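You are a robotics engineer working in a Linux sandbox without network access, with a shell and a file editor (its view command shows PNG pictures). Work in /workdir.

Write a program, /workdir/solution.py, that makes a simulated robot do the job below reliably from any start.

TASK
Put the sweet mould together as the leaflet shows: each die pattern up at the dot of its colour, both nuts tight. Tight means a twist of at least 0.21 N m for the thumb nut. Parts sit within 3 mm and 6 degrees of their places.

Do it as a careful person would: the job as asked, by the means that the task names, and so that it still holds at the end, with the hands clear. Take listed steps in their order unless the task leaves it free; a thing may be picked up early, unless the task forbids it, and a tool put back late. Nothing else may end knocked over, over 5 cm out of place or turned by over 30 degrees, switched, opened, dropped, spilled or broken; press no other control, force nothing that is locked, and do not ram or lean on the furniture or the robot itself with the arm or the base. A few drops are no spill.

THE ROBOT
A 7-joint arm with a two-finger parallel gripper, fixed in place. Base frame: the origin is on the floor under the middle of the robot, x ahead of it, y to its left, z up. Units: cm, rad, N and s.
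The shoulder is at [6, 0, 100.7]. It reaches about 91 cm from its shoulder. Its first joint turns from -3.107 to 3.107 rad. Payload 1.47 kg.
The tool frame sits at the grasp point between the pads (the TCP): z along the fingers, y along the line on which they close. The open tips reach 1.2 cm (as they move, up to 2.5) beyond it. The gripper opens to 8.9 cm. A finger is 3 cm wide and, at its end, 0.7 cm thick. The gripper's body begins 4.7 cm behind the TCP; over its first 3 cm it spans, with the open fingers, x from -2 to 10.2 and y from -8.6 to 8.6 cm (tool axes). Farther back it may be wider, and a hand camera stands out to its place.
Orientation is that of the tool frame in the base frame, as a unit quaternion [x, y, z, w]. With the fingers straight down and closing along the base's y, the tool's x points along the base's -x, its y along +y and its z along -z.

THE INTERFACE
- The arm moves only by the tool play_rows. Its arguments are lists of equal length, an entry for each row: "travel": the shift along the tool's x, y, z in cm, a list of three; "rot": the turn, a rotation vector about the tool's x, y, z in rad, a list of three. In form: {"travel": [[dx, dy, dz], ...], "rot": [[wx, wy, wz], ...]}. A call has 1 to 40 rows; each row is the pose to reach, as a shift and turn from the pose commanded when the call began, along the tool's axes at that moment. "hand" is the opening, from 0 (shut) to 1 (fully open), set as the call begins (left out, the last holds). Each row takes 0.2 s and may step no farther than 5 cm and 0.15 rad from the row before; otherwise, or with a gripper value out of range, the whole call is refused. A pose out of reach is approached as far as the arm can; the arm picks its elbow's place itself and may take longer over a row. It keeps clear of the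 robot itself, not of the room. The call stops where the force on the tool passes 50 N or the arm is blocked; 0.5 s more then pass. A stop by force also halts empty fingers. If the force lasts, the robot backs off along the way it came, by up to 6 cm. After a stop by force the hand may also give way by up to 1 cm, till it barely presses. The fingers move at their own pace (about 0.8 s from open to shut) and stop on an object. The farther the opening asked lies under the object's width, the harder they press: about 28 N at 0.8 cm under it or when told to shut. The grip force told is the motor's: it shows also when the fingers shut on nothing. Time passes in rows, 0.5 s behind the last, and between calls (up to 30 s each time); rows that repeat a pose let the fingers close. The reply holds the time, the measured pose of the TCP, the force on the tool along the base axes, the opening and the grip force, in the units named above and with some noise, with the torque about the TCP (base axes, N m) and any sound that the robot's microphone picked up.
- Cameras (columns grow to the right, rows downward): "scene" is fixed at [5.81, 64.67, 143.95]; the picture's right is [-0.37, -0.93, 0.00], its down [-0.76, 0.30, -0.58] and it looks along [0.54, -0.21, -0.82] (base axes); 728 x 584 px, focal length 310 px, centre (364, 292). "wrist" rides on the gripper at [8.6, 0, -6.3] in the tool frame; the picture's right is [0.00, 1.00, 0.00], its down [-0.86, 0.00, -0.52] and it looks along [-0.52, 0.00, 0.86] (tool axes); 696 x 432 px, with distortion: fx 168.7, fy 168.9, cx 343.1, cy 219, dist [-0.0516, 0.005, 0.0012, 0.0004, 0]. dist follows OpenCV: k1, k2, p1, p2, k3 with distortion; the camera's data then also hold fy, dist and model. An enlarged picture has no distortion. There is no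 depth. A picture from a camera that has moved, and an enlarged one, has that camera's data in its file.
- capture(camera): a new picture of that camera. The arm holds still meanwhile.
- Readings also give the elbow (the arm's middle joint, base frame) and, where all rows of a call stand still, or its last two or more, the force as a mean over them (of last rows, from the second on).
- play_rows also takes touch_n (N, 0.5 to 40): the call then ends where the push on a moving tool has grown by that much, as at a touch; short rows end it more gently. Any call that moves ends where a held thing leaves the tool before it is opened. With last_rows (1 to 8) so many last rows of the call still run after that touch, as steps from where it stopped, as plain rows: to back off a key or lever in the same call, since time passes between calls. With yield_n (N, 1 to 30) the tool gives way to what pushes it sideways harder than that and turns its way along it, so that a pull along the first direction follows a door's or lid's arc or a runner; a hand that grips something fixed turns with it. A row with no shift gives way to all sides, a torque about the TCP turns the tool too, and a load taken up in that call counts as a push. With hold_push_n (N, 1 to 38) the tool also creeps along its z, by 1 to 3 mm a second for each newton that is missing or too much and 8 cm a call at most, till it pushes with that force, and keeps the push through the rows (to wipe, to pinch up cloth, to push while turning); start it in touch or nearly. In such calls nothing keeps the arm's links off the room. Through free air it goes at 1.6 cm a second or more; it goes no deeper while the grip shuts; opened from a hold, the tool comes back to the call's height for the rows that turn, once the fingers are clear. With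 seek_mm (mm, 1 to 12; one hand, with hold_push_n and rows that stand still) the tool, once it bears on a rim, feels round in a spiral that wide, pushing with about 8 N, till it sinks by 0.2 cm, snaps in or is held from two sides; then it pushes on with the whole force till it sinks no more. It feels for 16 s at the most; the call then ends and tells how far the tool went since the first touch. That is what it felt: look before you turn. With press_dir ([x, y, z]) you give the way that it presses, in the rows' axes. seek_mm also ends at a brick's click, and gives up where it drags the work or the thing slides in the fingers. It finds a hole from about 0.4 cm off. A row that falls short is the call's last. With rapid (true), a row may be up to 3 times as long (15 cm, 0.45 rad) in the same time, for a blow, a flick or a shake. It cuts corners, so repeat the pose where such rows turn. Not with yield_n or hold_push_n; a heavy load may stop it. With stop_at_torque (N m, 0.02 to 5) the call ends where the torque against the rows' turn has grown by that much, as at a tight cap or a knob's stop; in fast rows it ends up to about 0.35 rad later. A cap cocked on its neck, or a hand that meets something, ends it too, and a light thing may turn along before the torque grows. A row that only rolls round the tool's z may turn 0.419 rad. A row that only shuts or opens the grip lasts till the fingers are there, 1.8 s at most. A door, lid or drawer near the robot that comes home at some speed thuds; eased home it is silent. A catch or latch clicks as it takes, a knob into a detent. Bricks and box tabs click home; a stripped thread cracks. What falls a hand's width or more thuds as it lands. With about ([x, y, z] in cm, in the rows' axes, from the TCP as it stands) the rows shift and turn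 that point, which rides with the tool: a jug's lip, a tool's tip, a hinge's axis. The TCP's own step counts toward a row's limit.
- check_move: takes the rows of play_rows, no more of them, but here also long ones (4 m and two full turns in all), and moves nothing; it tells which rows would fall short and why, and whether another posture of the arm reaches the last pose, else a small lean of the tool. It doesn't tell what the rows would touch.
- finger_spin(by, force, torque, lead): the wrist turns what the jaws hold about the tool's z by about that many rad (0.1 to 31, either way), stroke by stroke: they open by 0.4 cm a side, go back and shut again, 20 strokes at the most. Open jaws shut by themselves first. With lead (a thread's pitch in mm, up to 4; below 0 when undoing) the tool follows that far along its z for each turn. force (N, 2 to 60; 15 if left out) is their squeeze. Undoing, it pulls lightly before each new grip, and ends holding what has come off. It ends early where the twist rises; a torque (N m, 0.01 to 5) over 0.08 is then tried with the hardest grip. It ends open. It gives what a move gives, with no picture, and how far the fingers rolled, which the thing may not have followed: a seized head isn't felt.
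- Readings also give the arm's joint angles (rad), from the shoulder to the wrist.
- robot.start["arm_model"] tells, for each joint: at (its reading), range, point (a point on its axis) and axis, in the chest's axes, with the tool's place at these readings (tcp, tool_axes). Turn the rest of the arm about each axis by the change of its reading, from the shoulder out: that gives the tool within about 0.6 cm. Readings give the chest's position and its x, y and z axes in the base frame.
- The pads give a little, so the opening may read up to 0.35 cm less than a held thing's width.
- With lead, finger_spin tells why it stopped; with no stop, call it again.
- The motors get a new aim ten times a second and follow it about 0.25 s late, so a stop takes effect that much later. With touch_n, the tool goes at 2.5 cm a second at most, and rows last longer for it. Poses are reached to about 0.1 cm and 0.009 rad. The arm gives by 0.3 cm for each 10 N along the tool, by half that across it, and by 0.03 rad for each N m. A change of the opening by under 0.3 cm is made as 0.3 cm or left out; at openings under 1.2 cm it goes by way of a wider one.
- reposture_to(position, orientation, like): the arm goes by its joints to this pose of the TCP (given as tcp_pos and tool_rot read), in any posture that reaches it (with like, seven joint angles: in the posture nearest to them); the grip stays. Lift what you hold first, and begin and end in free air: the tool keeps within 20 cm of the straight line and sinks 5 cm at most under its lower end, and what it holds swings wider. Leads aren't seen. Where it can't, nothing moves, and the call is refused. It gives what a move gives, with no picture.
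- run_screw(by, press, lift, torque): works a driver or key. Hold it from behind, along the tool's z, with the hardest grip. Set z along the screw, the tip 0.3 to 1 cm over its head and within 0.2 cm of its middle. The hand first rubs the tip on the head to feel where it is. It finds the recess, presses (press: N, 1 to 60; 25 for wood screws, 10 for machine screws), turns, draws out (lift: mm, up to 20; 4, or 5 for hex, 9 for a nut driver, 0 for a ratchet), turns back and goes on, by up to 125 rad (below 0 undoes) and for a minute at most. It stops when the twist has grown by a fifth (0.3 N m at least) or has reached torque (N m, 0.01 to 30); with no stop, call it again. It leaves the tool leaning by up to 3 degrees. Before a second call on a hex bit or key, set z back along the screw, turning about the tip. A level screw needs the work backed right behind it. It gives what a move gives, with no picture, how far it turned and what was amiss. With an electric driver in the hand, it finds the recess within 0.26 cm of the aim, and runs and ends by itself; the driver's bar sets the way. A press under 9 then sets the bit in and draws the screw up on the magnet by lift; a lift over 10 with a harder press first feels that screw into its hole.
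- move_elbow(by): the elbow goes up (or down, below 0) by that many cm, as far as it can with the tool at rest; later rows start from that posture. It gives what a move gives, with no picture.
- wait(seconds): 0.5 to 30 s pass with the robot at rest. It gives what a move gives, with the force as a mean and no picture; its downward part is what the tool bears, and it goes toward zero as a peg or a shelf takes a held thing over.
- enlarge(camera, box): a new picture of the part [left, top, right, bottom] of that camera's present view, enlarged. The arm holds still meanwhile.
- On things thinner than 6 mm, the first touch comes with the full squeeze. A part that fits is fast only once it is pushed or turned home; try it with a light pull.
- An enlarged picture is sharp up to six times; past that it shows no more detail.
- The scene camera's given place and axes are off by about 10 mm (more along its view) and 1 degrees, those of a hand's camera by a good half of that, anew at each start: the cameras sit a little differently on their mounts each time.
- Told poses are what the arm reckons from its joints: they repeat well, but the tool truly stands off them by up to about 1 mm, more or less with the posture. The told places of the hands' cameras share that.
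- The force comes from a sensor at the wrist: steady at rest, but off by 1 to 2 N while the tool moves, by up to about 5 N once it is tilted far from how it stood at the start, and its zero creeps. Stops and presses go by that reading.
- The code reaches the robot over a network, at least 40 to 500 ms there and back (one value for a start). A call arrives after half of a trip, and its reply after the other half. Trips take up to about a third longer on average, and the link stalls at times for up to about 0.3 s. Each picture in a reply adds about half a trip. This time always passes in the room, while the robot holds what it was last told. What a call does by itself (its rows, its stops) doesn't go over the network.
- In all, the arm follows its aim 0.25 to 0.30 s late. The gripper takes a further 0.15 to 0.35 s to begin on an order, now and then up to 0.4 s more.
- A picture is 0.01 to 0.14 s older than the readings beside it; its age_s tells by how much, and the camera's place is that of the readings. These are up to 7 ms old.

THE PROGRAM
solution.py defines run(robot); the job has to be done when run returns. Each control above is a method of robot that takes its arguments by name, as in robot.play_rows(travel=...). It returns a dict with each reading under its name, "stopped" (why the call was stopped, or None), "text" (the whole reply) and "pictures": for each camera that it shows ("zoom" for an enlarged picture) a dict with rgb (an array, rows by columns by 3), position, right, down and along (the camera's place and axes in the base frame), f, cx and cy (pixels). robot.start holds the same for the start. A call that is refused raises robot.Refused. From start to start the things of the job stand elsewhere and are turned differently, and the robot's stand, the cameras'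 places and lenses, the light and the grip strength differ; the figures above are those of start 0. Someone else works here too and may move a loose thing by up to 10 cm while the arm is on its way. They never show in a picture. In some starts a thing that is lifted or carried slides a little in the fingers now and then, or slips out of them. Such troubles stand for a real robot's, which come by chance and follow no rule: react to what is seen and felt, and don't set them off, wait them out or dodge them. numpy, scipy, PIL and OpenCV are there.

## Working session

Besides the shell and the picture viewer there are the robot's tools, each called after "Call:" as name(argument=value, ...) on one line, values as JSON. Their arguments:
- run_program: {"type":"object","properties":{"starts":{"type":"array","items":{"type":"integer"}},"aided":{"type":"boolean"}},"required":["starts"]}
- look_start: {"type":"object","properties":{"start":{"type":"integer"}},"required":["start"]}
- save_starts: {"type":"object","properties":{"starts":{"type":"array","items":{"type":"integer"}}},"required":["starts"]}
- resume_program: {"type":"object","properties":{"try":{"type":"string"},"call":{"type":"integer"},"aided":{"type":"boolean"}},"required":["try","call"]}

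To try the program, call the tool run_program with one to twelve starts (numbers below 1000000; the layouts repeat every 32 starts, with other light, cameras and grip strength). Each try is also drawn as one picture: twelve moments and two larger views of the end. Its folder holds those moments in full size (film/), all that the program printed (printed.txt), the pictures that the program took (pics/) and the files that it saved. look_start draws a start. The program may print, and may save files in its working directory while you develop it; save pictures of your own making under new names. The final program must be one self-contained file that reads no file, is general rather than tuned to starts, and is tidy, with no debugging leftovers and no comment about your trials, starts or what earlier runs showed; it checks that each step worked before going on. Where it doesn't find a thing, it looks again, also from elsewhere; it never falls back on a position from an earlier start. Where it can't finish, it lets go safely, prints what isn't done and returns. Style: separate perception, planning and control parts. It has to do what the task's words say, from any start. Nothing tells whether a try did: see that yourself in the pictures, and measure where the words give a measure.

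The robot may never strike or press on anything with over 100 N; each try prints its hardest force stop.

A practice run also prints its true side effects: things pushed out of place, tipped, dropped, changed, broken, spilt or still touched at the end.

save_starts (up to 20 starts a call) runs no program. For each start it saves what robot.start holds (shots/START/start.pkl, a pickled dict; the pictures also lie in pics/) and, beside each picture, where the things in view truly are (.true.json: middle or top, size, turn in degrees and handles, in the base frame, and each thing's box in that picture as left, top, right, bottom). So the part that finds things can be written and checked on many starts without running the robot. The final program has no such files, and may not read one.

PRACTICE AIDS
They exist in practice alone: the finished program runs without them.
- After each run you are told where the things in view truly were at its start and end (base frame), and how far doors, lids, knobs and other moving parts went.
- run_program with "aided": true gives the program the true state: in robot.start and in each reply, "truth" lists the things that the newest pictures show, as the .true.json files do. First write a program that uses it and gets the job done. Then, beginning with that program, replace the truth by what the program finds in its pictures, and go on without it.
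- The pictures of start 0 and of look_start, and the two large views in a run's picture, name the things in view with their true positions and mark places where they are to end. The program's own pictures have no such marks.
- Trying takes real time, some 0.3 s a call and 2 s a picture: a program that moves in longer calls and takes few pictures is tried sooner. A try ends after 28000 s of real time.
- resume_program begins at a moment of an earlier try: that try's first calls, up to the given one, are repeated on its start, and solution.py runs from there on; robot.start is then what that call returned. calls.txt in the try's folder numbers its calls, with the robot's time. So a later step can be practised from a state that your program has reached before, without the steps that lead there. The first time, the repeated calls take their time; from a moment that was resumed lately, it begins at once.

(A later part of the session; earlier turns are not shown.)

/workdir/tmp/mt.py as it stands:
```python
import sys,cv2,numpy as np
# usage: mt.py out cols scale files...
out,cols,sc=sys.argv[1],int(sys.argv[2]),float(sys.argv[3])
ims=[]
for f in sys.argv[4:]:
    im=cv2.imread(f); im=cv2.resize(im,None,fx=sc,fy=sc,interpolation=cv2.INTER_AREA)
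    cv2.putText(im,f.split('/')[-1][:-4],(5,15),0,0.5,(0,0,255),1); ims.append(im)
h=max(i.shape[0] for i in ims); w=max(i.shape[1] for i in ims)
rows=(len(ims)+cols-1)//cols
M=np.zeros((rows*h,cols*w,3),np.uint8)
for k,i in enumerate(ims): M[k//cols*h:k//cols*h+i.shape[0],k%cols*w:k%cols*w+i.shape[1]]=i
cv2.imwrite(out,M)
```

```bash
        return self.enlarged([*np.clip(middle - half, 0, self.size - 20), *np.clip(middle + half, 20, self.size)])

    def adopt(self, mount):
        """Takes over a calibration, and parts the camera's told place on the tool from the readings' bias."""
        rows = np.vstack([np.hstack([rotation, np.eye(3)]) for rotation, _ in self.sightings])
        place = np.linalg.lstsq(rows, np.hstack([offset for _, offset in self.sightings]), rcond=None)[0][:3]
        self.on_tool, self.mount = Pose(place, self.on_tool.R), mount
E
cat > src/e_job.py <<'E'


# =============================================================================
# The job
# =============================================================================

KIT = [(DIE, colour) for colour in HUES] + [(PLATE, None)] + 2 * [(NUT, None)] + 3 * [(PUSHER, None)]
NAMES = {DIE: "die", PLATE: "plate", NUT: "thumb nut", PUSHER: "pusher"}
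ATTEMPTS = 6
THREAD_PITCH, THREAD_LENGTH = 0.125, 0.75
TIGHT = 0.24                    # N m: what is asked for, and a margin for the sensor


class Mover:
    """Takes the hand from place to place along planned routes."""

    def __init__(self, arm, planner):
        self.arm, self.planner = arm, planner

    def route_to(self, goal, opening, load=None):
        by_joint = -self.arm.reading["joint angles"][6]
        twist = by_joint + wrap(self.planner.twist(self.arm.aim) - by_joint)
        return self.planner.route(self.arm.aim, twist, goal, max(opening, self.arm.width), load)

    def go_over(self, goal, opening):
        """Brings the empty hand to the goal, or as close above it as is safe without looking."""
        route = self.route_to(goal, opening)
        if route[0].p[2] > self.arm.aim.p[2] + 0.5:
            self.arm.follow(route[:1], 2.5)
        self.arm.follow(route[1:], opening=opening)

    def carry_over(self, goal, load):
        route = self.route_to(goal, 0, load)
        self.arm.follow(route[:1], 1.0)
        self.arm.follow(route[1:], 1.6)


class Scout:
    """Looks round, and keeps what is known of the world up to date."""

    def __init__(self, world, planner, mover, camera):
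        self.world, self.planner, self.mover, self.camera = world, planner, mover, camera
        self.decoys = []

    def look_down(self, azimuth):
        self.mover.go_over(self.planner.station(azimuth), 0)
        return self.camera.tiles()

    def top_view(self, tiles, table_z):
        return overhead(tiles, table_z, tiles[0].camera.p + 6 * unit((tiles[0].camera.p - self.planner.shoulder) * (1, 1, 0)), 56)

    def find_base(self):
        world, ahead = self.world, self.planner.azimuth(self.mover.arm.pose.p)
        for azimuth in np.clip(ahead + np.array([0, 0.6, -0.6, -1.2, 1.2, 1.8, -1.8]), -2.3, 2.3):
            tiles = self.look_down(azimuth)
            for table_z in world.table_z + np.array([0, -2, 2, -4, 4, -6.5, 6]):
                if base := find_block(BASE, self.top_view(tiles, table_z), table_z):
                    world.base, world.table_z = base, base.pose.p[2]
                    return
        raise Mishap("the mould's base is nowhere to be seen")

    def measure_base(self):
        """Finds the leaflet, then the base exactly and the camera's mount with it; gives the dots' colours."""
        world, base = self.world, self.world.base
        for offset in (0, 0.3, -0.3):
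            top = self.top_view(self.look_down(self.planner.azimuth(base.middle) + offset), world.table_z)
            locate(base, top, [], 1.5)
            world.leaflet = find_leaflet(top, base, [base])
            if world.leaflet:
                break
        views = [self.camera.look_at(base.skin, 2.5)]
        across = wrap(base.pose.yaw - self.planner.azimuth(base.middle), np.pi)
        side = across if abs(across) > 1 else np.copysign(np.pi / 2, across)
        for twist, tilt in ((side, -0.35), (side * 1.3, 0), (0, 0), (-side * 1.3, 0), (-side, -0.35)):
            self.mover.go_over(self.planner.viewpoint(base.middle, twist, tilt, 14), 0)
            views.append(self.camera.look_at(base.skin, 2.5))
        if not calibrate(base, views, []):
            raise Mishap("the base can't be measured")
        self.camera.adopt(views[0].mount)
        world.table_z = base.pose.p[2]
        world.footholds += list(base.pose.apply(box_corners(BASE.box)[0, ::2]))
        if world.leaflet:
            top.mount = top.told.inverse() * views[0].camera * views[0].told.inverse() * top.told
            world.leaflet.pose.p[2] = world.table_z
        return dot_colours(base, views)

    def still_needed(self):
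        needed = list(KIT)
        for part in self.world.fitted:
            needed.remove((part.shape, part.colour))
        return needed

    def survey(self):
        """Finds the loose parts anew, from as many places as that takes."""
        world, found = self.world, []
        world.loose = []
        fixed = world.things()
        for count, offset in enumerate((0.3, -0.3, 0, -0.75, 0.75)):
            top = self.top_view(self.look_down(self.planner.azimuth(world.base.middle) + offset), world.table_z)
            plate = (PLATE, None) in self.still_needed() and find_block(PLATE, top, world.table_z, fixed)
            plates = [plate] if plate else []
            found += plates + find_round_parts(top, world.table_z, fixed + plates)
            needed, world.loose = self.still_needed(), []
            for part in sorted(found, key=lambda part: -part.score):
                if ((part.shape, part.colour) in needed and not overlaps(part, world.loose)
                        and abs(world.base.pose.undo(part.middle)[0]) < 55):
                    needed.remove((part.shape, part.colour))
                    world.loose.append(part)
            if count and not needed:
                break
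        world.footholds += [part.pose.p for part in world.loose]

    def refresh(self):
        """Checks from above that the loose parts are where they were, and surveys again if not."""
        world = self.world
        if len(world.loose) == len(self.still_needed()):
            self.mover.go_over(self.planner.station(self.planner.azimuth(world.base.middle)), 0)
            view = self.camera.look_at(np.vstack([part.skin for part in world.loose]), 2.0)
            if all(locate(part.at(part.pose), view, world.things(but=part), 0.4)
                   for part in world.loose if in_sight(part, view, world.things(but=part))):
                return
        self.survey()

    def finds(self, part, reach):
        """Takes a close look at a loose part, and corrects its pose."""
        view = self.camera.look_at(part.skin, reach + 0.6)
        return locate(part, view, self.world.things(but=part), reach)

    def sees_seated(self, part):
        """Whether a close look shows the part at its pose."""
        view, seen = self.camera.look_at(part.skin, 1.0), part.at(part.pose)
        others = self.world.things(but=part)
        fit(seen, [view], UPRIGHT, others)
        return is_there(seen, view, others) and np.linalg.norm(seen.middle - part.middle) < 0.25


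class Fitter:
    """Picks parts up, sets them into their places and screws the nuts down."""

    def __init__(self, robot):
        self.arm, self.world = Arm(robot), World()
        shoulder = np.add(robot.start["chest position"], robot.start["arm_model"]["point"][1])
        self.camera, self.planner = Camera(robot, self.arm), Planner(self.world, shoulder)
        self.mover = Mover(self.arm, self.planner)
        self.scout = Scout(self.world, self.planner, self.mover, self.camera)
        self.hold = self.held = self.in_hand = None

    def pick(self, part, transfer):
        arm, hold, planned = self.arm, transfer.hold, part.middle
        self.mover.go_over(part.pose * transfer.grasp, hold.opening)
        if not self.scout.finds(part, 1.5) or np.linalg.norm(part.middle - planned) > 0.8:
            raise Mishap("it isn't where it was")
        tool = part.pose * transfer.grasp
        arm.settle(tool.moved((arm.aim.p[2] - tool.p[2]) * UP))
        if arm.feel_down(arm.pose.p[2] - tool.p[2], 5, 0.5):
            raise Mishap("the fingers met something on their way down")
        planned = part.middle
        if not self.scout.finds(part, 0.4) or np.linalg.norm(part.middle - planned) > 0.3:
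            raise Mishap("it isn't between the fingers")
        arm.set_opening(0)
        self.hold, self.held, self.in_hand = hold, part, arm.pose.inverse() * part.pose
        self.check_grip()

    def check_grip(self):
        if abs(self.arm.width - self.hold.width) > 0.5:
            self.held = None
            raise Mishap("it isn't in the fingers")
        self.held.pose = self.arm.pose * self.in_hand

    def line_up(self, goal):
        """Brings the held part straight over the goal, by looking at it."""
        arm, part = self.arm, self.held
        for _ in range(4):
            view = self.camera.look_at(np.vstack([part.skin, part.at(goal).skin]), 1.5)
            self.check_grip()
            if not locate_in_hand(part, view, arm.pose, self.world.things(but=part)):
                raise Mishap("it can't be made out in the fingers")
            self.in_hand = arm.pose.inverse() * part.pose
            level = np.cross(part.pose.R[:, 2], UP) * (part.pose.lean > 0.02)
            spin = wrap(goal.yaw - part.pose.yaw) * (part.shape is PLATE)
            shift = (goal.p - part.pose.p) * (1, 1, 0)
            if np.linalg.norm(shift) < 0.05 and abs(spin) < 0.005 and not level.any():
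                return
            arm.settle(part.pose.moved(shift, level + spin * UP) * self.in_hand.inverse())
            self.check_grip()

    def set_down(self, goal):
        """Lowers the held part till it bears, and lets go if it is then at the goal."""
        arm, part = self.arm, self.held
        for _ in range(3):
            self.line_up(goal)
            hover = part.pose.p[2]
            arm.feel_down(hover - goal.p[2] + 0.3, 7, 0.15)
            self.check_grip()
            if part.pose.p[2] - goal.p[2] < 0.2:
                arm.set_opening(self.hold.opening)
                part.pose, self.held = goal, None
                return
            arm.rise(hover - part.pose.p[2])
            self.check_grip()
        raise Mishap("it doesn't go into its place")

    def transport(self, part, transfer):
        self.pick(part, transfer)
        self.mover.carry_over(transfer.goal * transfer.grasp, part)
        self.check_grip()
        self.set_down(transfer.goal)

    def let_go(self):
        """Frees the hand after a mishap: a held part is set down on the table first."""
        arm, part = self.arm, self.held
        if part and abs(arm.width - self.hold.width) < 0.5:
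            part.pose = arm.pose * self.in_hand
            spot = next(self.planner.free_spots(part), None)
            if spot:
                self.mover.carry_over(spot * self.in_hand.inverse(), part)
            arm.feel_down((arm.pose * self.in_hand).p[2] - self.world.table_z + 0.5, 5, 0.25)
            arm.set_opening(self.hold.opening)
        self.held = None

    def install(self, wanted):
        """Brings a part to the pose of wanted, trying again after any mishap."""
        world = self.world
        for _ in range(ATTEMPTS):
            try:
                self.scout.refresh()
                parts = [part for part in world.loose if (part.shape, part.colour) == (wanted.shape, wanted.colour)]
                if not parts:
                    raise Mishap("it can't be found")
                parts.sort(key=lambda part: np.linalg.norm(part.middle - wanted.middle))
                part, transfer = next(((part, transfer) for part in parts
                                       if (transfer := self.planner.transfer(part, wanted.pose))), (parts[0], None))
                if not transfer:
                    transfer = self.planner.relocation(part)
                    if not transfer:
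                        raise Mishap("the hand can't get at it")
                    self.transport(part, transfer)
                    continue
                self.transport(part, transfer)
                self.arm.rise(3.5)
                if not self.scout.sees_seated(part):
                    raise Mishap("it doesn't sit in its place")
                world.loose.remove(part)
                world.fitted.append(part)
                return part
            except Mishap as mishap:
                print(f"{NAMES[wanted.shape]}: {mishap}")
                self.let_go()
                world.loose = [part for part in world.loose if part.shape is not wanted.shape]
        raise Mishap(f"the {NAMES[wanted.shape]} couldn't be fitted")

    def screw_down(self, nut):
        """Turns a nut that sits on its stud, stroke by stroke, till it is tight."""
        arm, hold = self.arm, holds_for(NUT)[1]
        seat = nut.pose.moved(-THREAD_LENGTH * UP)
        high, low = self.planner.stroke_range(nut.at(seat), hold) if False else self.planner.stroke_range(nut, hold)
        start = self.planner.on_nut(nut, hold, high)
        self.mover.go_over(start, hold.opening)
        arm.settle(start.moved((arm.aim.p[2] - start.p[2]) * UP))
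        if arm.feel_down(arm.pose.p[2] - start.p[2], 5, 0.5):
            raise Mishap("the fingers met something on their way down to the nut")
        turned = 0.0
        while True:
            arm.settle(self.planner.on_nut(nut, hold, high))
            arm.set_opening(0)
            if abs(arm.width - hold.width) > 0.5:
                raise Mishap("the nut isn't in the fingers")
            sink = min(THREAD_PITCH * (high - low) / (2 * np.pi), nut.pose.p[2] - seat.p[2])
            stop = arm.roll(high - low, 0.3, sink, stop_at_torque=0.12)
            angle = high - self.planner.twist(arm.pose)
            turned += angle
            nut.pose = nut.pose.moved(-sink * angle / (high - low) * UP)
            arm.set_opening(hold.opening)
            arm.roll(-angle, 0.4)
            if stop and turned > 20:
                break
            if turned > 80:
                raise Mishap("the nut doesn't come to a stop")
        nut.pose = seat
        arm.settle(self.planner.on_nut(nut, hold, high))
        zero = arm.torque(4)
        arm.set_opening(0)
        arm.roll(0.8, 0.1)
        twists = []
        for _ in range(12):
            arm.roll(0.035, 0.1)
            twists.append(abs(arm.torque() - zero))
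        arm.set_opening(hold.opening)
        print("twists", np.round(twists, 2))
        arm.rise(3.5)
        if not self.scout.sees_seated(nut):
            raise Mishap("the nut isn't down on the plate")


def run(robot):
    fitter = Fitter(robot)
    world = fitter.world
    try:
        fitter.scout.find_base()
        colours = fitter.scout.measure_base()

        def place(x, z):
            return world.base.pose * Pose((x, 0, z))

        floor = BASE.height - POCKET_DEPTH
        for x, colour in zip(POCKETS, colours):
            fitter.install(Thing(DIE, place(x, floor), colour))
        fitter.install(Thing(PLATE, place(0, BASE.height)))
        for x in STUDS:
            fitter.screw_down(fitter.install(Thing(NUT, place(x, BASE.height + PLATE.height + THREAD_LENGTH))))
        for x in POCKETS:
            fitter.install(Thing(PUSHER, place(x, floor + DIE.height)))
        print("done")
    except Mishap as mishap:
        print("not done:", mishap)
    fitter.mover.go_over(fitter.planner.station(fitter.planner.azimuth(fitter.arm.pose.p)), 0)
E
cat > src/z_dev.py <<'E'


# ---- dev only ----
import inspect, time, pickle, traceback
np.set_printoptions(precision=3, suppress=True, linewidth=200)
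LOG = open('log.txt', 'w')
def log(*a): print(*a, file=LOG, flush=True)
ALLN = {**NAMES, BASE: 'base', LEAFLET: 'leaflet'}
DBG = dict(n=0, truth=None, arm=None, views=[])
def callers(): return [f.function for f in inspect.stack(0)[2:8]]
def overlay(view, things, others=()):
    im = np.clip(view.image[:, :, ::-1] * (.5 + .5 * view.valid[..., None]), 0, 255).astype(np.uint8)
    for t in things:
        for u in view.project(visible_edges(t, view, others)[0]):
            if np.abs(u).max() < 5000: cv2.circle(im, (int(round(u[0] * 8)), int(round(u[1] * 8))), 8, (255, 0, 0), -1, cv2.LINE_AA, 3)
    return im
def truth_of(thing):
    T = [t for t in DBG['truth'] or [] if ALLN[thing.shape].split()[-1] in t['name']]
    if not T: return ''
    t = min(T, key=lambda t: np.linalg.norm(thing.middle - t['centre']))
    return 'truth-err %s tilt %s' % (np.round(thing.middle - t['centre'], 2), t['tilt'])
_is_there = is_there
def is_there(thing, view, others=()):
    ok = _is_there(thing, view, others); c = callers()
    if not any(x.startswith('find_') for x in c):
        tag = [x for x in c if x[0] != '<' and x not in ('locate', 'locate_in_hand', 'wrapped')][0]
        if tag != 'refresh' or not ok:
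            DBG['n'] += 1; name = 'd%03d_%s_%s.jpg' % (DBG['n'], tag, ALLN[thing.shape].split()[-1])
            cv2.imwrite(name, overlay(view, [thing], others))
            log('  see', name, 'OK' if ok else 'NO', '%.2f' % thing.score, thing.middle, 'lean %.3f' % thing.pose.lean, truth_of(thing))
    return ok
_play = Arm.play
def play(self, poses, opening=None, **options):
    stop = _play(self, poses, opening, **options); r = self.reading
    snd = [l for l in r['text'].split('\n') if 'sound' in l or 'hear' in l]
    if stop or options or snd or opening is not None and len(poses) == 1:
        log('  play', [x for x in callers() if x != 'wrapped'][:2], 't', r['t'], self.pose.p, 'F', r['ft_force'], 'Tz', r['wrist_torque'][2], 'w', r['width'], 'g', r['finger_force'], 'q7', r['joint angles'][6], (stop or '')[:70], snd)
    return stop
Arm.play = play
def traced(cls, name, after=None):
    f = getattr(cls, name)
    def wrapped(self, *a, **k):
        t0 = time.process_time(); log(name, 't', DBG['arm'].reading['t'], *[ALLN[x.shape] + str(x.middle) for x in a if isinstance(x, Thing)])
        try: r = f(self, *a, **k)
        except Mishap as e: log(name, 'MISHAP', e); raise
        if after: log(' ', name, 'cpu %.1f' % (time.process_time() - t0), after(self, r, *a))
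        return r
    setattr(cls, name, wrapped)
traced(Scout, 'find_base', lambda s, r: (s.world.base.pose.p, s.world.base.score))
traced(Scout, 'measure_base', lambda s, r: (r, s.world.base.pose.p, s.world.base.pose.yaw, s.camera.mount.p, Rotation.from_matrix(s.camera.mount.R).as_rotvec(), s.camera.on_tool.p, s.world.leaflet and (s.world.leaflet.pose.p, s.world.leaflet.score)))
traced(Scout, 'survey', lambda s, r: ' '.join('%s%s:%.2f' % (p.colour or ALLN[p.shape], np.round(p.middle[:2], 1), p.score) for p in s.world.loose))
traced(Planner, 'transfer', lambda s, r, part, *a: r and 'w %.1f open %.1f twists %.2f %.2f reach %.1f' % (r.hold.width, r.hold.opening, s.twist(part.pose * r.grasp), s.twist(r.goal * r.grasp), s.reach_left(part.pose * r.grasp)))
traced(Planner, 'stroke_range', lambda s, r, *a: r)
traced(Fitter, 'pick', lambda s, r, *a: s.in_hand.p)
traced(Fitter, 'line_up', lambda s, r, goal: (s.in_hand.p, s.held.pose.p - goal.p))
traced(Fitter, 'set_down'); traced(Fitter, 'install'); traced(Fitter, 'screw_down'); traced(Fitter, 'let_go')
_init = Arm.__init__
def init(self, robot): _init(self, robot); DBG['arm'] = self
Arm.__init__ = init
class Spy:
    def __init__(s, r): s.r = r
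    def __getattr__(s, k):
        a = getattr(s.r, k)
        if k != 'enlarge': return a
        def f(**kw):
            r = a(**kw); DBG['truth'] = r.get('truth'); return r
        return f
_run = run
def run(robot):
    try: _run(Spy(robot))
    except Exception: log(traceback.format_exc()); raise
    log('end t', DBG['arm'].reading['t'], 'cpu', time.process_time())
E
cat > build.sh <<'E'
#!/bin/bash
cd /workdir
cat src/a_geometry.py src/b_perception.py src/c_planning.py src/d_control.py src/e_job.py > solution.py
for f in "$@"; do cat src/$f.py >> solution.py; done
python3 -m py_compile solution.py && wc -l solution.py
E
chmod +x build.sh; ./build.sh z_dev; python3 tmp/off.py | cut -c1-170 | head -20
```

```text
1344 solution.py
0 0 b0.85 z75.0 pgy l0.96  nu0.93 nu0.89 di0.88 pu0.71 pu0.67 pu0.67 pl0.89 | miss pi,ye 4s
0 1 b0.88 z74.3 pgy l0.83  nu0.89 di0.88 nu0.87 di0.86 di0.86 pu0.71 pu0.69 pu0.56 pl0.93 | miss  4s
0 2 b0.85 z74.9 pgy l0.95  nu0.92 nu0.91 di0.86 pu0.71 pu0.69 pu0.68 pl0.89 | miss pi,ye 4s
1 0 b0.81 z73.6 pgy l0.85  nu0.92 di0.91 di0.87 di0.87 nu0.86 pu0.75 pu0.70 pu0.70 pl0.90 | miss  4s
1 1 b0.87 z73.7 pgy l0.91  di0.92 nu0.88 di0.87 di0.86 nu0.83 pu0.74 pu0.68 pu0.68 pl0.93 | miss  4s
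1 2 b0.83 z73.3 pgy l0.88  nu0.93 di0.87 di0.87 di0.83 pu0.74 pu0.67 pu0.57 pl0.92 | miss th 4s
10 0 b0.88 z73.8 pgy l0.93  di0.92 di0.90 di0.89 nu0.89 pu0.79 pu0.78 pu0.73 pl0.92 | miss th 3s
10 1 b0.89 z73.8 pgy l0.93  di0.92 di0.90 di0.89 nu0.88 pu0.78 pu0.75 pu0.71 pl0.92 | miss th 3s
10 2 b0.84 z73.0 pgy l0.97  di0.88 nu0.85 di0.85 di0.82 pu0.71 pu0.66 pu0.65 pl0.92 | miss th 3s
12 0 b0.80 z74.1 pgy l0.95  nu0.93 nu0.92 di0.85 pu0.73 pu0.72 pu0.56 pl0.93 | miss pi,gr 3s
12 1 b0.88 z73.3 pgy l0.88  di0.93 di0.87 di0.86 nu0.85 nu0.85 pu0.75 pu0.73 pu0.73 pl0.94 | miss  4s
12 2 b0.83 z73.9 pgy l0.87  nu0.94 nu0.91 di0.89 pu0.73 pu0.73 pu0.66 pl0.93 | miss pi,gr 4s
13 0 b0.86 z75.0 pgy l0.93  di0.89 di0.89 di0.87 nu0.83 nu0.81 pu0.72 pu0.72 pl0.93 | miss wo 4s
13 1 b0.87 z75.0 pgy l0.95  di0.89 di0.89 di0.87 nu0.82 pu0.74 pu0.72 pl0.93 | miss wo,th 4s
13 2 b0.86 z74.0 pgy l0.91  nu0.87 di0.86 di0.86 nu0.83 di0.80 pu0.72 pu0.70 pu0.68 pl0.90 | miss  4s
14 0 b0.84 z74.4 pgy l0.85  nu0.90 di0.88 di0.88 nu0.87 di0.84 pu0.74 pu0.73 pu0.67 pl0.91 | miss  5s
14 1 b0.88 z74.6 pgy l0.84  di0.89 di0.88 di0.88 nu0.86 pu0.77 pu0.75 pl0.91 | miss wo,th 5s
14 2 b0.84 z74.3 pgy l0.84  nu0.97 di0.88 nu0.86 di0.85 di0.85 pu0.76 pu0.75 pu0.68 pl0.91 | miss  5s
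2 0 b0.80 z73.4 pgy l0.90  nu0.98 nu0.91 pu0.77 pu0.74 pu0.73 pl0.91 | miss pi,gr,ye 5s
2 1 b0.89 z75.0 pgy l0.99  di0.93 di0.90 di0.88 nu0.83 pu0.78 pu0.75 pl0.92 | miss wo,th 5s
```

Call:
run_program(starts=[1], aided=true)

```text
start 1: the program ran to its end; ended at 817 s after 521 calls; force stops 0; side effects: none; picture: runs/013_start1/film.png
truly, at the start (base frame, cm): pink die middle [3.6, 56.7, 75.4], turned 26.0 degrees; green die middle [17.8, 47.9, 75.4], turned 139.0 degrees; yellow die middle [19.1, 56.8, 75.4], turned -150.0 degrees; mould plate middle [29.9, 31.6, 75.5], turned -49.0 degrees; wooden pusher middle [43.0, 49.0, 76.8], turned 16.0 degrees; wooden pusher middle [60.2, 27.7, 76.8], turned 120.0 degrees; wooden pusher middle [49.8, 11.8, 76.8], turned 123.0 degrees; thumb nut middle [41.5, 19.5, 74.9], turned -1.0 degrees; thumb nut middle [55.0, 30.8, 74.9], turned 52.0 degrees; mould leaflet middle [57.9, 59.8, 87.3], turned -45.0 degrees
truly, at the end (base frame, cm): mould plate middle [38.7, 40.8, 78.3], turned -45.0 degrees; wooden pusher middle [34.8, 44.7, 81.1], turned 16.0 degrees; wooden pusher middle [38.7, 40.9, 81.1], turned 135.0 degrees; wooden pusher middle [42.6, 37.0, 81.1], turned 153.0 degrees; thumb nut middle [46.1, 33.4, 80.7], turned -2.0 degrees; thumb nut middle [31.3, 48.2, 80.7], turned 24.0 degrees; mould leaflet middle [57.9, 59.8, 87.3], turned -45.0 degrees
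thumb nut: it can't be made out in the fingers
twists [0.26 0.2  0.16 0.18 0.19 0.17 0.09 0.1  0.08 0.06 0.22 0.26]
twists [0.18 0.25 0.33 0.22 0.21 0.21 0.19 0.17 0.16 0.11 0.09 0.18]
done
```

View /workdir/runs/013_start1/film.png

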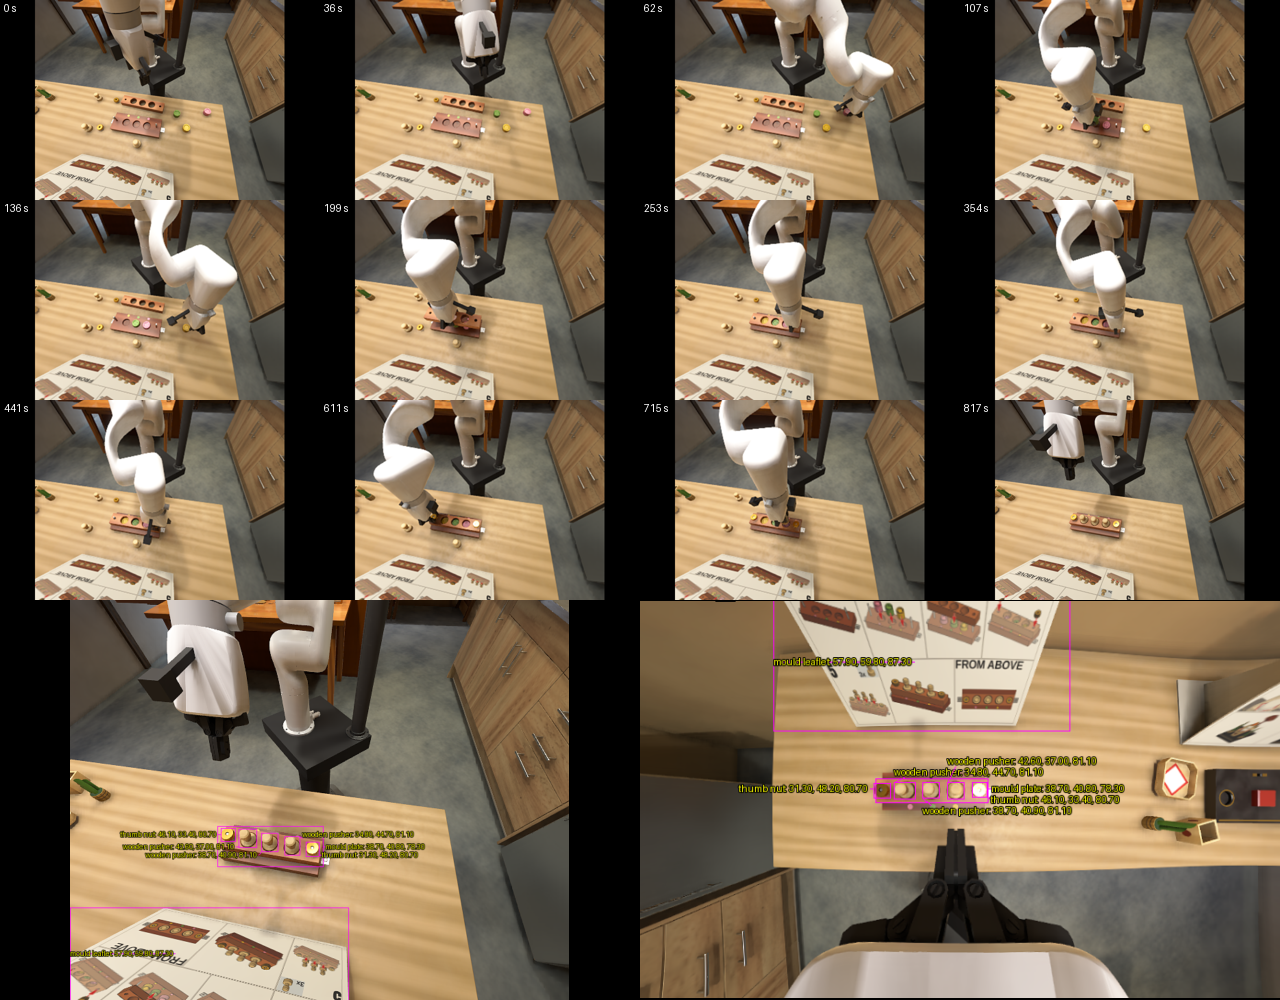

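```bash
cd /workdir; grep -v "'roll'" runs/013_start1/log.txt | grep -v "screw_down'\]" | cut -c1-210 | head -150; tail -1 runs/013_start1/log.txt
```

```text
find_base t 0.0
  find_base cpu 1.2 (array([38.622, 40.424, 73.595]), 0.7884333207989975)
measure_base t 4.7
  see d001_measure_base_base.jpg OK 0.81 [38.639 40.396 74.995] lean 0.000 
  see d002_calibrate_base.jpg OK 0.89 [38.643 40.718 75.363] lean 0.000 
  see d003_calibrate_base.jpg OK 0.87 [38.643 40.718 75.363] lean 0.000 
  see d004_calibrate_base.jpg OK 0.86 [38.643 40.718 75.363] lean 0.000 
  see d005_calibrate_base.jpg OK 0.93 [38.643 40.718 75.363] lean 0.000 
  see d006_calibrate_base.jpg OK 0.90 [38.643 40.718 75.363] lean 0.000 
  see d007_calibrate_base.jpg OK 0.85 [38.643 40.718 75.363] lean 0.000 
  measure_base cpu 3.2 (('pink', 'green', 'yellow'), array([38.643, 40.718, 73.963]), np.float64(-0.7893357819940662), array([ 0.066, -0.37 , -0.433]), array([-0.004, -0.007,  0.003]), array([ 8.613, -0.015, -6
install t 27.5 die[34.769 44.622 76.963]
survey t 27.5
  survey cpu 4.7 plate[29.8 31.6]:0.93 yellow[19.1 56.8]:0.92 thumb nut[55.  30.7]:0.92 thumb nut[41.4 19.4]:0.89 green[17.7 48. ]:0.88 pink[ 3.5 56.8]:0.86 pusher[60.1 27.6]:0.74 pusher[49.6 11.7]:0.72 pusher[
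transfer t 41.8 die[ 3.463 56.763 75.363]
  transfer cpu 0.0 w 3.6 open 5.0 twists -1.88 -1.79 reach 15.6
pick t 41.8 die[ 3.463 56.763 75.363]
  see d008_finds_die.jpg OK 0.87 [ 3.521 56.657 75.363] lean 0.000 truth-err [-0.08 -0.04 -0.04] tilt 0
  play ['feel_down', 'pick'] t 59.4 [ 3.56  56.634 77.823] F [-0.2, -0.2, 0.5] Tz 0.0 w 5.04 g 0.1 q7 2.149  []
  see d009_finds_die.jpg OK 0.86 [ 3.535 56.649 75.363] lean 0.000 truth-err [-0.07 -0.05 -0.04] tilt 0
  play ['set_opening', 'pick'] t 61.8 [ 3.543 56.633 77.896] F [-0.1, -0.4, 0.7] Tz 0.01 w 3.6 g 19.6 q7 2.15  []
  pick cpu 0.3 [-0.013 -0.021  3.933]
set_down t 70.0
line_up t 70.0
  see d010_line_up_die.jpg OK 0.79 [34.842 44.697 84.117] lean 0.006 truth-err [ 0.04 -0.1   0.02] tilt 0
  see d011_line_up_die.jpg OK 0.79 [34.74  44.619 84.1  ] lean 0.006 truth-err [-0.06 -0.08  0.  ] tilt 0
  line_up cpu 0.2 (array([ 0.004, -0.037,  3.924]), array([-0.02 , -0.002,  7.137]))
  play ['feel_down', 'set_down'] t 81.7 [34.747 44.604 79.504] F [0.0, -0.1, 1.0] Tz 0.01 w 3.6 g 19.2 q7 1.934 stopped in row 39: the force on the tool changed by as much as was ask []
  play ['set_opening', 'set_down'] t 83.0 [34.747 44.594 79.504] F [0.2, 0.1, 0.2] Tz 0.01 w 4.97 g 0.0 q7 1.934  []
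  see d012_sees_seated_die.jpg OK 0.83 [34.777 44.623 76.986] lean 0.000 truth-err [-0.02 -0.08 -0.01] tilt 0
install t 84.3 die[38.643 40.718 76.963]
transfer t 89.7 die[17.721 48.027 75.363]
  transfer cpu 0.1 w 3.6 open 5.0 twists -1.59 -1.68 reach 23.0
pick t 89.7 die[17.721 48.027 75.363]
  see d013_finds_die.jpg OK 0.91 [17.762 47.869 75.363] lean 0.000 truth-err [-0.04 -0.03 -0.04] tilt 0
  play ['feel_down', 'pick'] t 99.2 [17.743 47.843 77.906] F [0.1, -0.4, 0.1] Tz 0.01 w 4.97 g 0.1 q7 1.833  []
  see d014_finds_die.jpg OK 0.85 [17.764 47.843 75.363] lean 0.000 truth-err [-0.04 -0.06 -0.04] tilt 0
  play ['set_opening', 'pick'] t 101.1 [17.77  47.809 77.918] F [0.0, -0.5, 0.6] Tz 0.01 w 3.6 g 20.2 q7 1.833  []
  pick cpu 0.2 [-0.015 -0.032  3.955]
set_down t 107.2
line_up t 107.2
  see d015_line_up_die.jpg OK 0.84 [38.612 40.657 81.052] lean 0.005 truth-err [ 0.01 -0.14  0.05] tilt 0
  see d016_line_up_die.jpg OK 0.83 [38.57  40.787 81.022] lean 0.005 truth-err [-0.03 -0.11  0.02] tilt 0
  see d017_line_up_die.jpg OK 0.82 [38.657 40.754 80.999] lean 0.005 truth-err [-0.04 -0.05 -0.  ] tilt 0
  line_up cpu 0.2 (array([-0.011, -0.015,  3.966]), array([0.02 , 0.032, 4.036]))
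  play ['feel_down', 'set_down'] t 120.0 [38.695 40.692 79.555] F [0.0, -0.3, 0.5] Tz 0.02 w 3.53 g 19.7 q7 1.829 stopped in row 29: the force on the tool changed by as much as was ask []
  play ['set_opening', 'set_down'] t 121.6 [38.695 40.692 79.555] F [0.2, -0.2, 0.1] Tz 0.01 w 5.04 g 0.0 q7 1.829  []
  see d018_sees_seated_die.jpg OK 0.83 [38.711 40.688 76.998] lean 0.000 truth-err [ 0.01 -0.11 -0.  ] tilt 0
install t 122.8 die[42.517 36.813 76.963]
transfer t 128.2 die[19.056 56.829 75.363]
  transfer cpu 0.2 w 3.6 open 5.0 twists -1.61 -1.58 reach 14.2
pick t 128.2 die[19.056 56.829 75.363]
  see d019_finds_die.jpg OK 0.94 [19.08  56.767 75.363] lean 0.000 truth-err [-0.02 -0.03 -0.04] tilt 0
  play ['feel_down', 'pick'] t 139.6 [19.034 56.746 77.801] F [0.0, -0.1, 0.1] Tz 0.01 w 4.97 g 0.1 q7 1.859  []
  see d020_finds_die.jpg OK 0.89 [19.052 56.758 75.363] lean 0.000 truth-err [-0.05 -0.04 -0.04] tilt 0
  play ['set_opening', 'pick'] t 141.9 [19.089 56.738 77.931] F [0.0, -0.1, 0.4] Tz 0.01 w 3.6 g 19.4 q7 1.859  []
  pick cpu 0.2 [-0.045 -0.033  3.968]
set_down t 151.6
line_up t 151.6
  see d021_line_up_die.jpg OK 0.80 [42.406 36.776 81.141] lean 0.011 truth-err [ 0.01 -0.12  0.04] tilt 0
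  see d022_line_up_die.jpg OK 0.80 [42.551 36.798 81.123] lean 0.010 truth-err [-0.05 -0.1   0.02] tilt 0
  see d023_line_up_die.jpg OK 0.77 [42.551 36.796 81.084] lean 0.011 truth-err [-0.05 -0.1  -0.02] tilt 0
  see d024_line_up_die.jpg OK 0.78 [42.554 36.799 81.055] lean 0.011 truth-err [-0.05 -0.1  -0.04] tilt 0
  line_up cpu 0.3 (array([ 0.013, -0.017,  3.941]), array([-0.028,  0.013,  4.063]))
  play ['feel_down', 'set_down'] t 173.6 [42.503 36.84  79.546] F [0.1, -0.8, 0.6] Tz 0.01 w 3.55 g 19.8 q7 1.735 stopped in row 30: the force on the tool changed by as much as was ask []
  play ['set_opening', 'set_down'] t 175.0 [42.443 36.76  79.566] F [0.0, -0.5, 0.1] Tz 0.01 w 4.97 g 0.1 q7 1.733  []
  see d025_sees_seated_die.jpg OK 0.84 [42.482 36.834 77.023] lean 0.000 truth-err [-0.02 -0.07  0.02] tilt 0
install t 176.2 plate[38.643 40.718 78.263]
transfer t 181.7 plate[29.83  31.6   75.463]
  transfer cpu 0.3 w 5.4 open 6.8 twists 1.36 1.46 reach 32.9
pick t 181.7 plate[29.83  31.6   75.463]
  see d026_finds_plate.jpg OK 0.92 [29.852 31.511 75.463] lean 0.000 truth-err [-0.05 -0.09 -0.04] tilt 0
  play ['feel_down', 'pick'] t 191.8 [29.75  31.407 77.034] F [0.2, -0.6, -0.1] Tz 0.02 w 6.79 g 0.0 q7 -1.379  []
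  see d027_finds_plate.jpg OK 0.89 [29.838 31.536 75.463] lean 0.000 truth-err [-0.06 -0.06 -0.04] tilt 0
  play ['set_opening', 'pick'] t 194.3 [29.793 31.425 77.071] F [0.2, -0.8, -0.1] Tz -0.03 w 5.4 g 19.7 q7 -1.379  []
  pick cpu 0.4 [0.06  0.104 3.108]
set_down t 198.9
line_up t 198.9
  see d028_line_up_plate.jpg OK 0.80 [38.531 40.722 84.201] lean 0.002 truth-err [-0.07 -0.08  0.  ] tilt 0
  see d029_line_up_plate.jpg OK 0.82 [38.66  40.729 84.204] lean 0.002 truth-err [-0.04 -0.07  0.  ] tilt 0
  line_up cpu 0.3 (array([0.038, 0.011, 3.097]), array([0.016, 0.015, 5.941]))
  play ['feel_down', 'set_down'] t 210.7 [38.675 40.672 79.851] F [-0.5, -1.3, 1.0] Tz -0.06 w 5.4 g 19.5 q7 -1.491 stopped in row 39: the force on the tool changed by as much as was ask []
  play ['set_opening', 'set_down'] t 212.3 [38.675 40.672 79.851] F [-0.1, -0.5, -0.2] Tz 0.02 w 6.84 g 0.2 q7 -1.499  []
  see d030_sees_seated_plate.jpg OK 0.86 [38.69  40.726 78.281] lean 0.000 truth-err [-0.01 -0.07 -0.02] tilt 0
install t 213.4 thumb nut[31.248 48.171 81.413]
transfer t 218.7 thumb nut[54.957 30.727 74.863]
  transfer cpu 1.2 w 3.0 open 4.3 twists 1.80 1.26 reach 14.7
pick t 218.7 thumb nut[54.957 30.727 74.863]
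  see d031_finds_nut.jpg OK 0.92 [54.97  30.758 74.863] lean 0.000 truth-err [-0.03 -0.04 -0.04] tilt 0
  play ['feel_down', 'pick'] t 232.7 [54.884 30.687 76.894] F [0.1, -0.4, 0.2] Tz 0.03 w 4.37 g 0.0 q7 -1.909  []
  see d032_finds_nut.jpg OK 0.90 [54.975 30.736 74.863] lean 0.000 truth-err [-0.03 -0.06 -0.04] tilt 0
  play ['set_opening', 'pick'] t 234.6 [54.903 30.685 76.904] F [-0.2, -0.2, -0.1] Tz 0.02 w 2.95 g 19.6 q7 -1.911  []
  pick cpu 0.2 [-0.008  0.09   2.941]
set_down t 242.5
line_up t 242.5
  see d033_line_up_nut.jpg OK 0.85 [31.245 48.007 83.376] lean 0.016 truth-err [ 0.04 -0.19 -0.12] tilt 1
  see d034_line_up_nut.jpg OK 0.82 [31.253 48.138 83.3  ] lean 0.019 truth-err [ 0.05 -0.16 -0.2 ] tilt 1
  line_up cpu 0.1 (array([-0.158, -0.015,  3.091]), array([ 0.018, -0.043,  1.887]))
  play ['feel_down', 'set_down'] t 250.3 [31.171 48.278 84.11 ] F [0.0, -0.1, -1.0] Tz 0.02 w 2.95 g 20.2 q7 -1.311 stopped in row 13: the force on the tool changed by as much as was ask []
line_up t 251.3
  see d035_line_up_nut.jpg OK 0.82 [31.202 48.149 83.4  ] lean 0.078 truth-err [ 0.1  -0.15 -0.2 ] tilt 3
  see d036_line_up_nut.jpg NO 0.68 [31.214 48.175 83.493] lean 0.002 truth-err [ 0.01 -0.12 -0.11] tilt 1
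line_up MISHAP it can't be made out in the fingers
set_down MISHAP it can't be made out in the fingers
let_go t 253.6
  play ['feel_down', 'let_go'] t 260.6 [22.914 50.774 76.906] F [0.3, 0.2, 0.2] Tz 0.02 w 2.95 g 18.9 q7 -1.243 stopped in row 8: the force on the tool changed by as much as was aske []
  play ['set_opening', 'let_go'] t 262.0 [22.914 50.774 76.896] F [0.2, -0.2, 0.1] Tz 0.02 w 4.39 g 0.1 q7 -1.243  []
survey t 262.0
  survey cpu 2.9 thumb nut[22.8 50.9]:0.94 thumb nut[41.4 19.4]:0.90 pusher[60.1 27.6]:0.75 pusher[49.6 11.7]:0.70 pusher[43. 49.]:0.69
transfer t 272.2 thumb nut[22.796 50.91  74.863]
  transfer cpu 0.5 w 3.0 open 4.3 twists -1.78 -1.88 reach 18.9
pick t 272.2 thumb nut[22.796 50.91  74.863]
  see d037_finds_nut.jpg OK 0.89 [22.79  50.94  74.863] lean 0.000 truth-err [-0.01 -0.06 -0.04] tilt 0
  play ['feel_down', 'pick'] t 284.8 [22.749 50.944 76.903] F [0.1, -0.4, 0.1] Tz 0.03 w 4.39 g 0.0 q7 1.993  []
  see d038_finds_nut.jpg OK 0.84 [22.792 50.94  74.863] lean 0.000 truth-err [-0.01 -0.06 -0.04] tilt 0
  play ['set_opening', 'pick'] t 287.3 [22.759 50.944 76.893] F [-0.1, -0.7, -0.1] Tz 0.02 w 2.95 g 20.1 q7 1.993  []
  pick cpu 0.2 [ 0.039 -0.003  2.93 ]
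set_down t 291.4
line_up t 291.4
  see d039_line_up_nut.jpg OK 0.75 [31.132 48.226 83.417] lean 0.013 truth-err [-0.17  0.03 -0.18] tilt 0
  see d040_line_up_nut.jpg OK 0.78 [31.275 48.108 83.37 ] lean 0.013 truth-err [-0.23  0.01 -0.13] tilt 0
  see d041_line_up_nut.jpg OK 0.80 [31.307 48.062 83.512] lean 0.003 truth-err [-0.09 -0.04 -0.09] tilt 0
  see d042_line_up_nut.jpg OK 0.71 [31.243 48.121 83.439] lean 0.004 truth-err [-0.06 -0.08 -0.06] tilt 0
  line_up cpu 0.3 (array([ 0.045, -0.019,  2.958]), array([-0.001, -0.05 ,  2.026]))
  play ['feel_down', 'set_down'] t 305.5 [31.17  48.17  83.446] F [0.0, -0.1, 0.1] Tz 0.02 w 2.95 g 20.0 q7 2.009 stopped in row 16: the force on the tool changed by as much as was ask []
  play ['set_opening', 'set_down'] t 306.9 [31.17  48.17  83.446] F [0.2, -0.1, 0.0] Tz 0.02 w 4.32 g 0.0 q7 2.009  []
  see d043_sees_seated_nut.jpg OK 0.81 [31.169 48.154 81.376] lean 0.000 truth-err [-0.13 -0.05 -0.02] tilt 0
screw_down t 308.1 thumb nut[31.248 48.171 81.413]
stroke_range t 308.1 thumb nut[31.248 48.171 81.413]
  stroke_range cpu 1.8 [ 1.5 -1.5]
  see d044_sees_seated_nut.jpg OK 0.83 [31.209 48.127 80.626] lean 0.000 truth-err [-0.09 -0.07 -0.07] tilt 0
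install t 470.9 thumb nut[46.038 33.264 81.413]
transfer t 474.7 thumb nut[41.439 19.4   74.863]
  transfer cpu 0.4 w 3.0 open 4.3 twists 1.59 1.66 reach 32.1
pick t 474.7 thumb nut[41.439 19.4   74.863]
  see d045_finds_nut.jpg OK 0.94 [41.501 19.419 74.863] lean 0.000 truth-err [ 0.   -0.08 -0.04] tilt 0
  play ['feel_down', 'pick'] t 484.8 [41.505 19.383 76.942] F [-0.2, -0.2, -0.3] Tz 0.02 w 4.37 g 0.1 q7 -1.56  []
  see d046_finds_nut.jpg OK 0.90 [41.513 19.451 74.863] lean 0.000 truth-err [ 0.01 -0.05 -0.04] tilt 0
  play ['set_opening', 'pick'] t 487.2 [41.515 19.363 76.952] F [-0.3, -0.2, -0.1] Tz 0.02 w 2.95 g 19.8 q7 -1.56  []
  pick cpu 0.2 [0.074 0.051 2.988]
set_down t 492.3
line_up t 492.3
  see d047_line_up_nut.jpg OK 0.83 [46.076 33.23  83.368] lean 0.019 truth-err [ 0.08 -0.17 -0.13] tilt 0
  see d048_line_up_nut.jpg OK 0.82 [46.003 33.281 83.431] lean 0.019 truth-err [ 0.1  -0.22 -0.17] tilt 0
  line_up cpu 0.1 (array([-0.096, -0.014,  3.09 ]), array([-0.025,  0.004,  2.019]))
  play ['feel_down', 'set_down'] t 498.9 [46.131 33.257 83.491] F [1.1, -2.5, 2.5] Tz 0.01 w 2.95 g 19.7 q7 -1.569  []
  play ['set_opening', 'set_down'] t 500.6 [46.131 33.257 83.481] F [-0.4, -0.2, 0.0] Tz 0.03 w 4.37 g 0.0 q7 -1.571  []
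  see d049_sees_seated_nut.jpg OK 0.86 [46.078 33.301 81.43 ] lean 0.000 truth-err [-0.02 -0.1   0.03] tilt 0
screw_down t 501.8 thumb nut[46.038 33.264 81.413]
stroke_range t 501.8 thumb nut[46.038 33.264 81.413]
end t 816.6 cpu 30.507525511
```

```bash
cd /workdir; R=runs/013_start1; python3 tmp/mt.py tmp/a.png 3 0.85 $R/d031* $R/d032* $R/d033* $R/d035* $R/d036* $R/d042* $R/d043* $R/d044* $R/d048*
```

```text
(no output)
```

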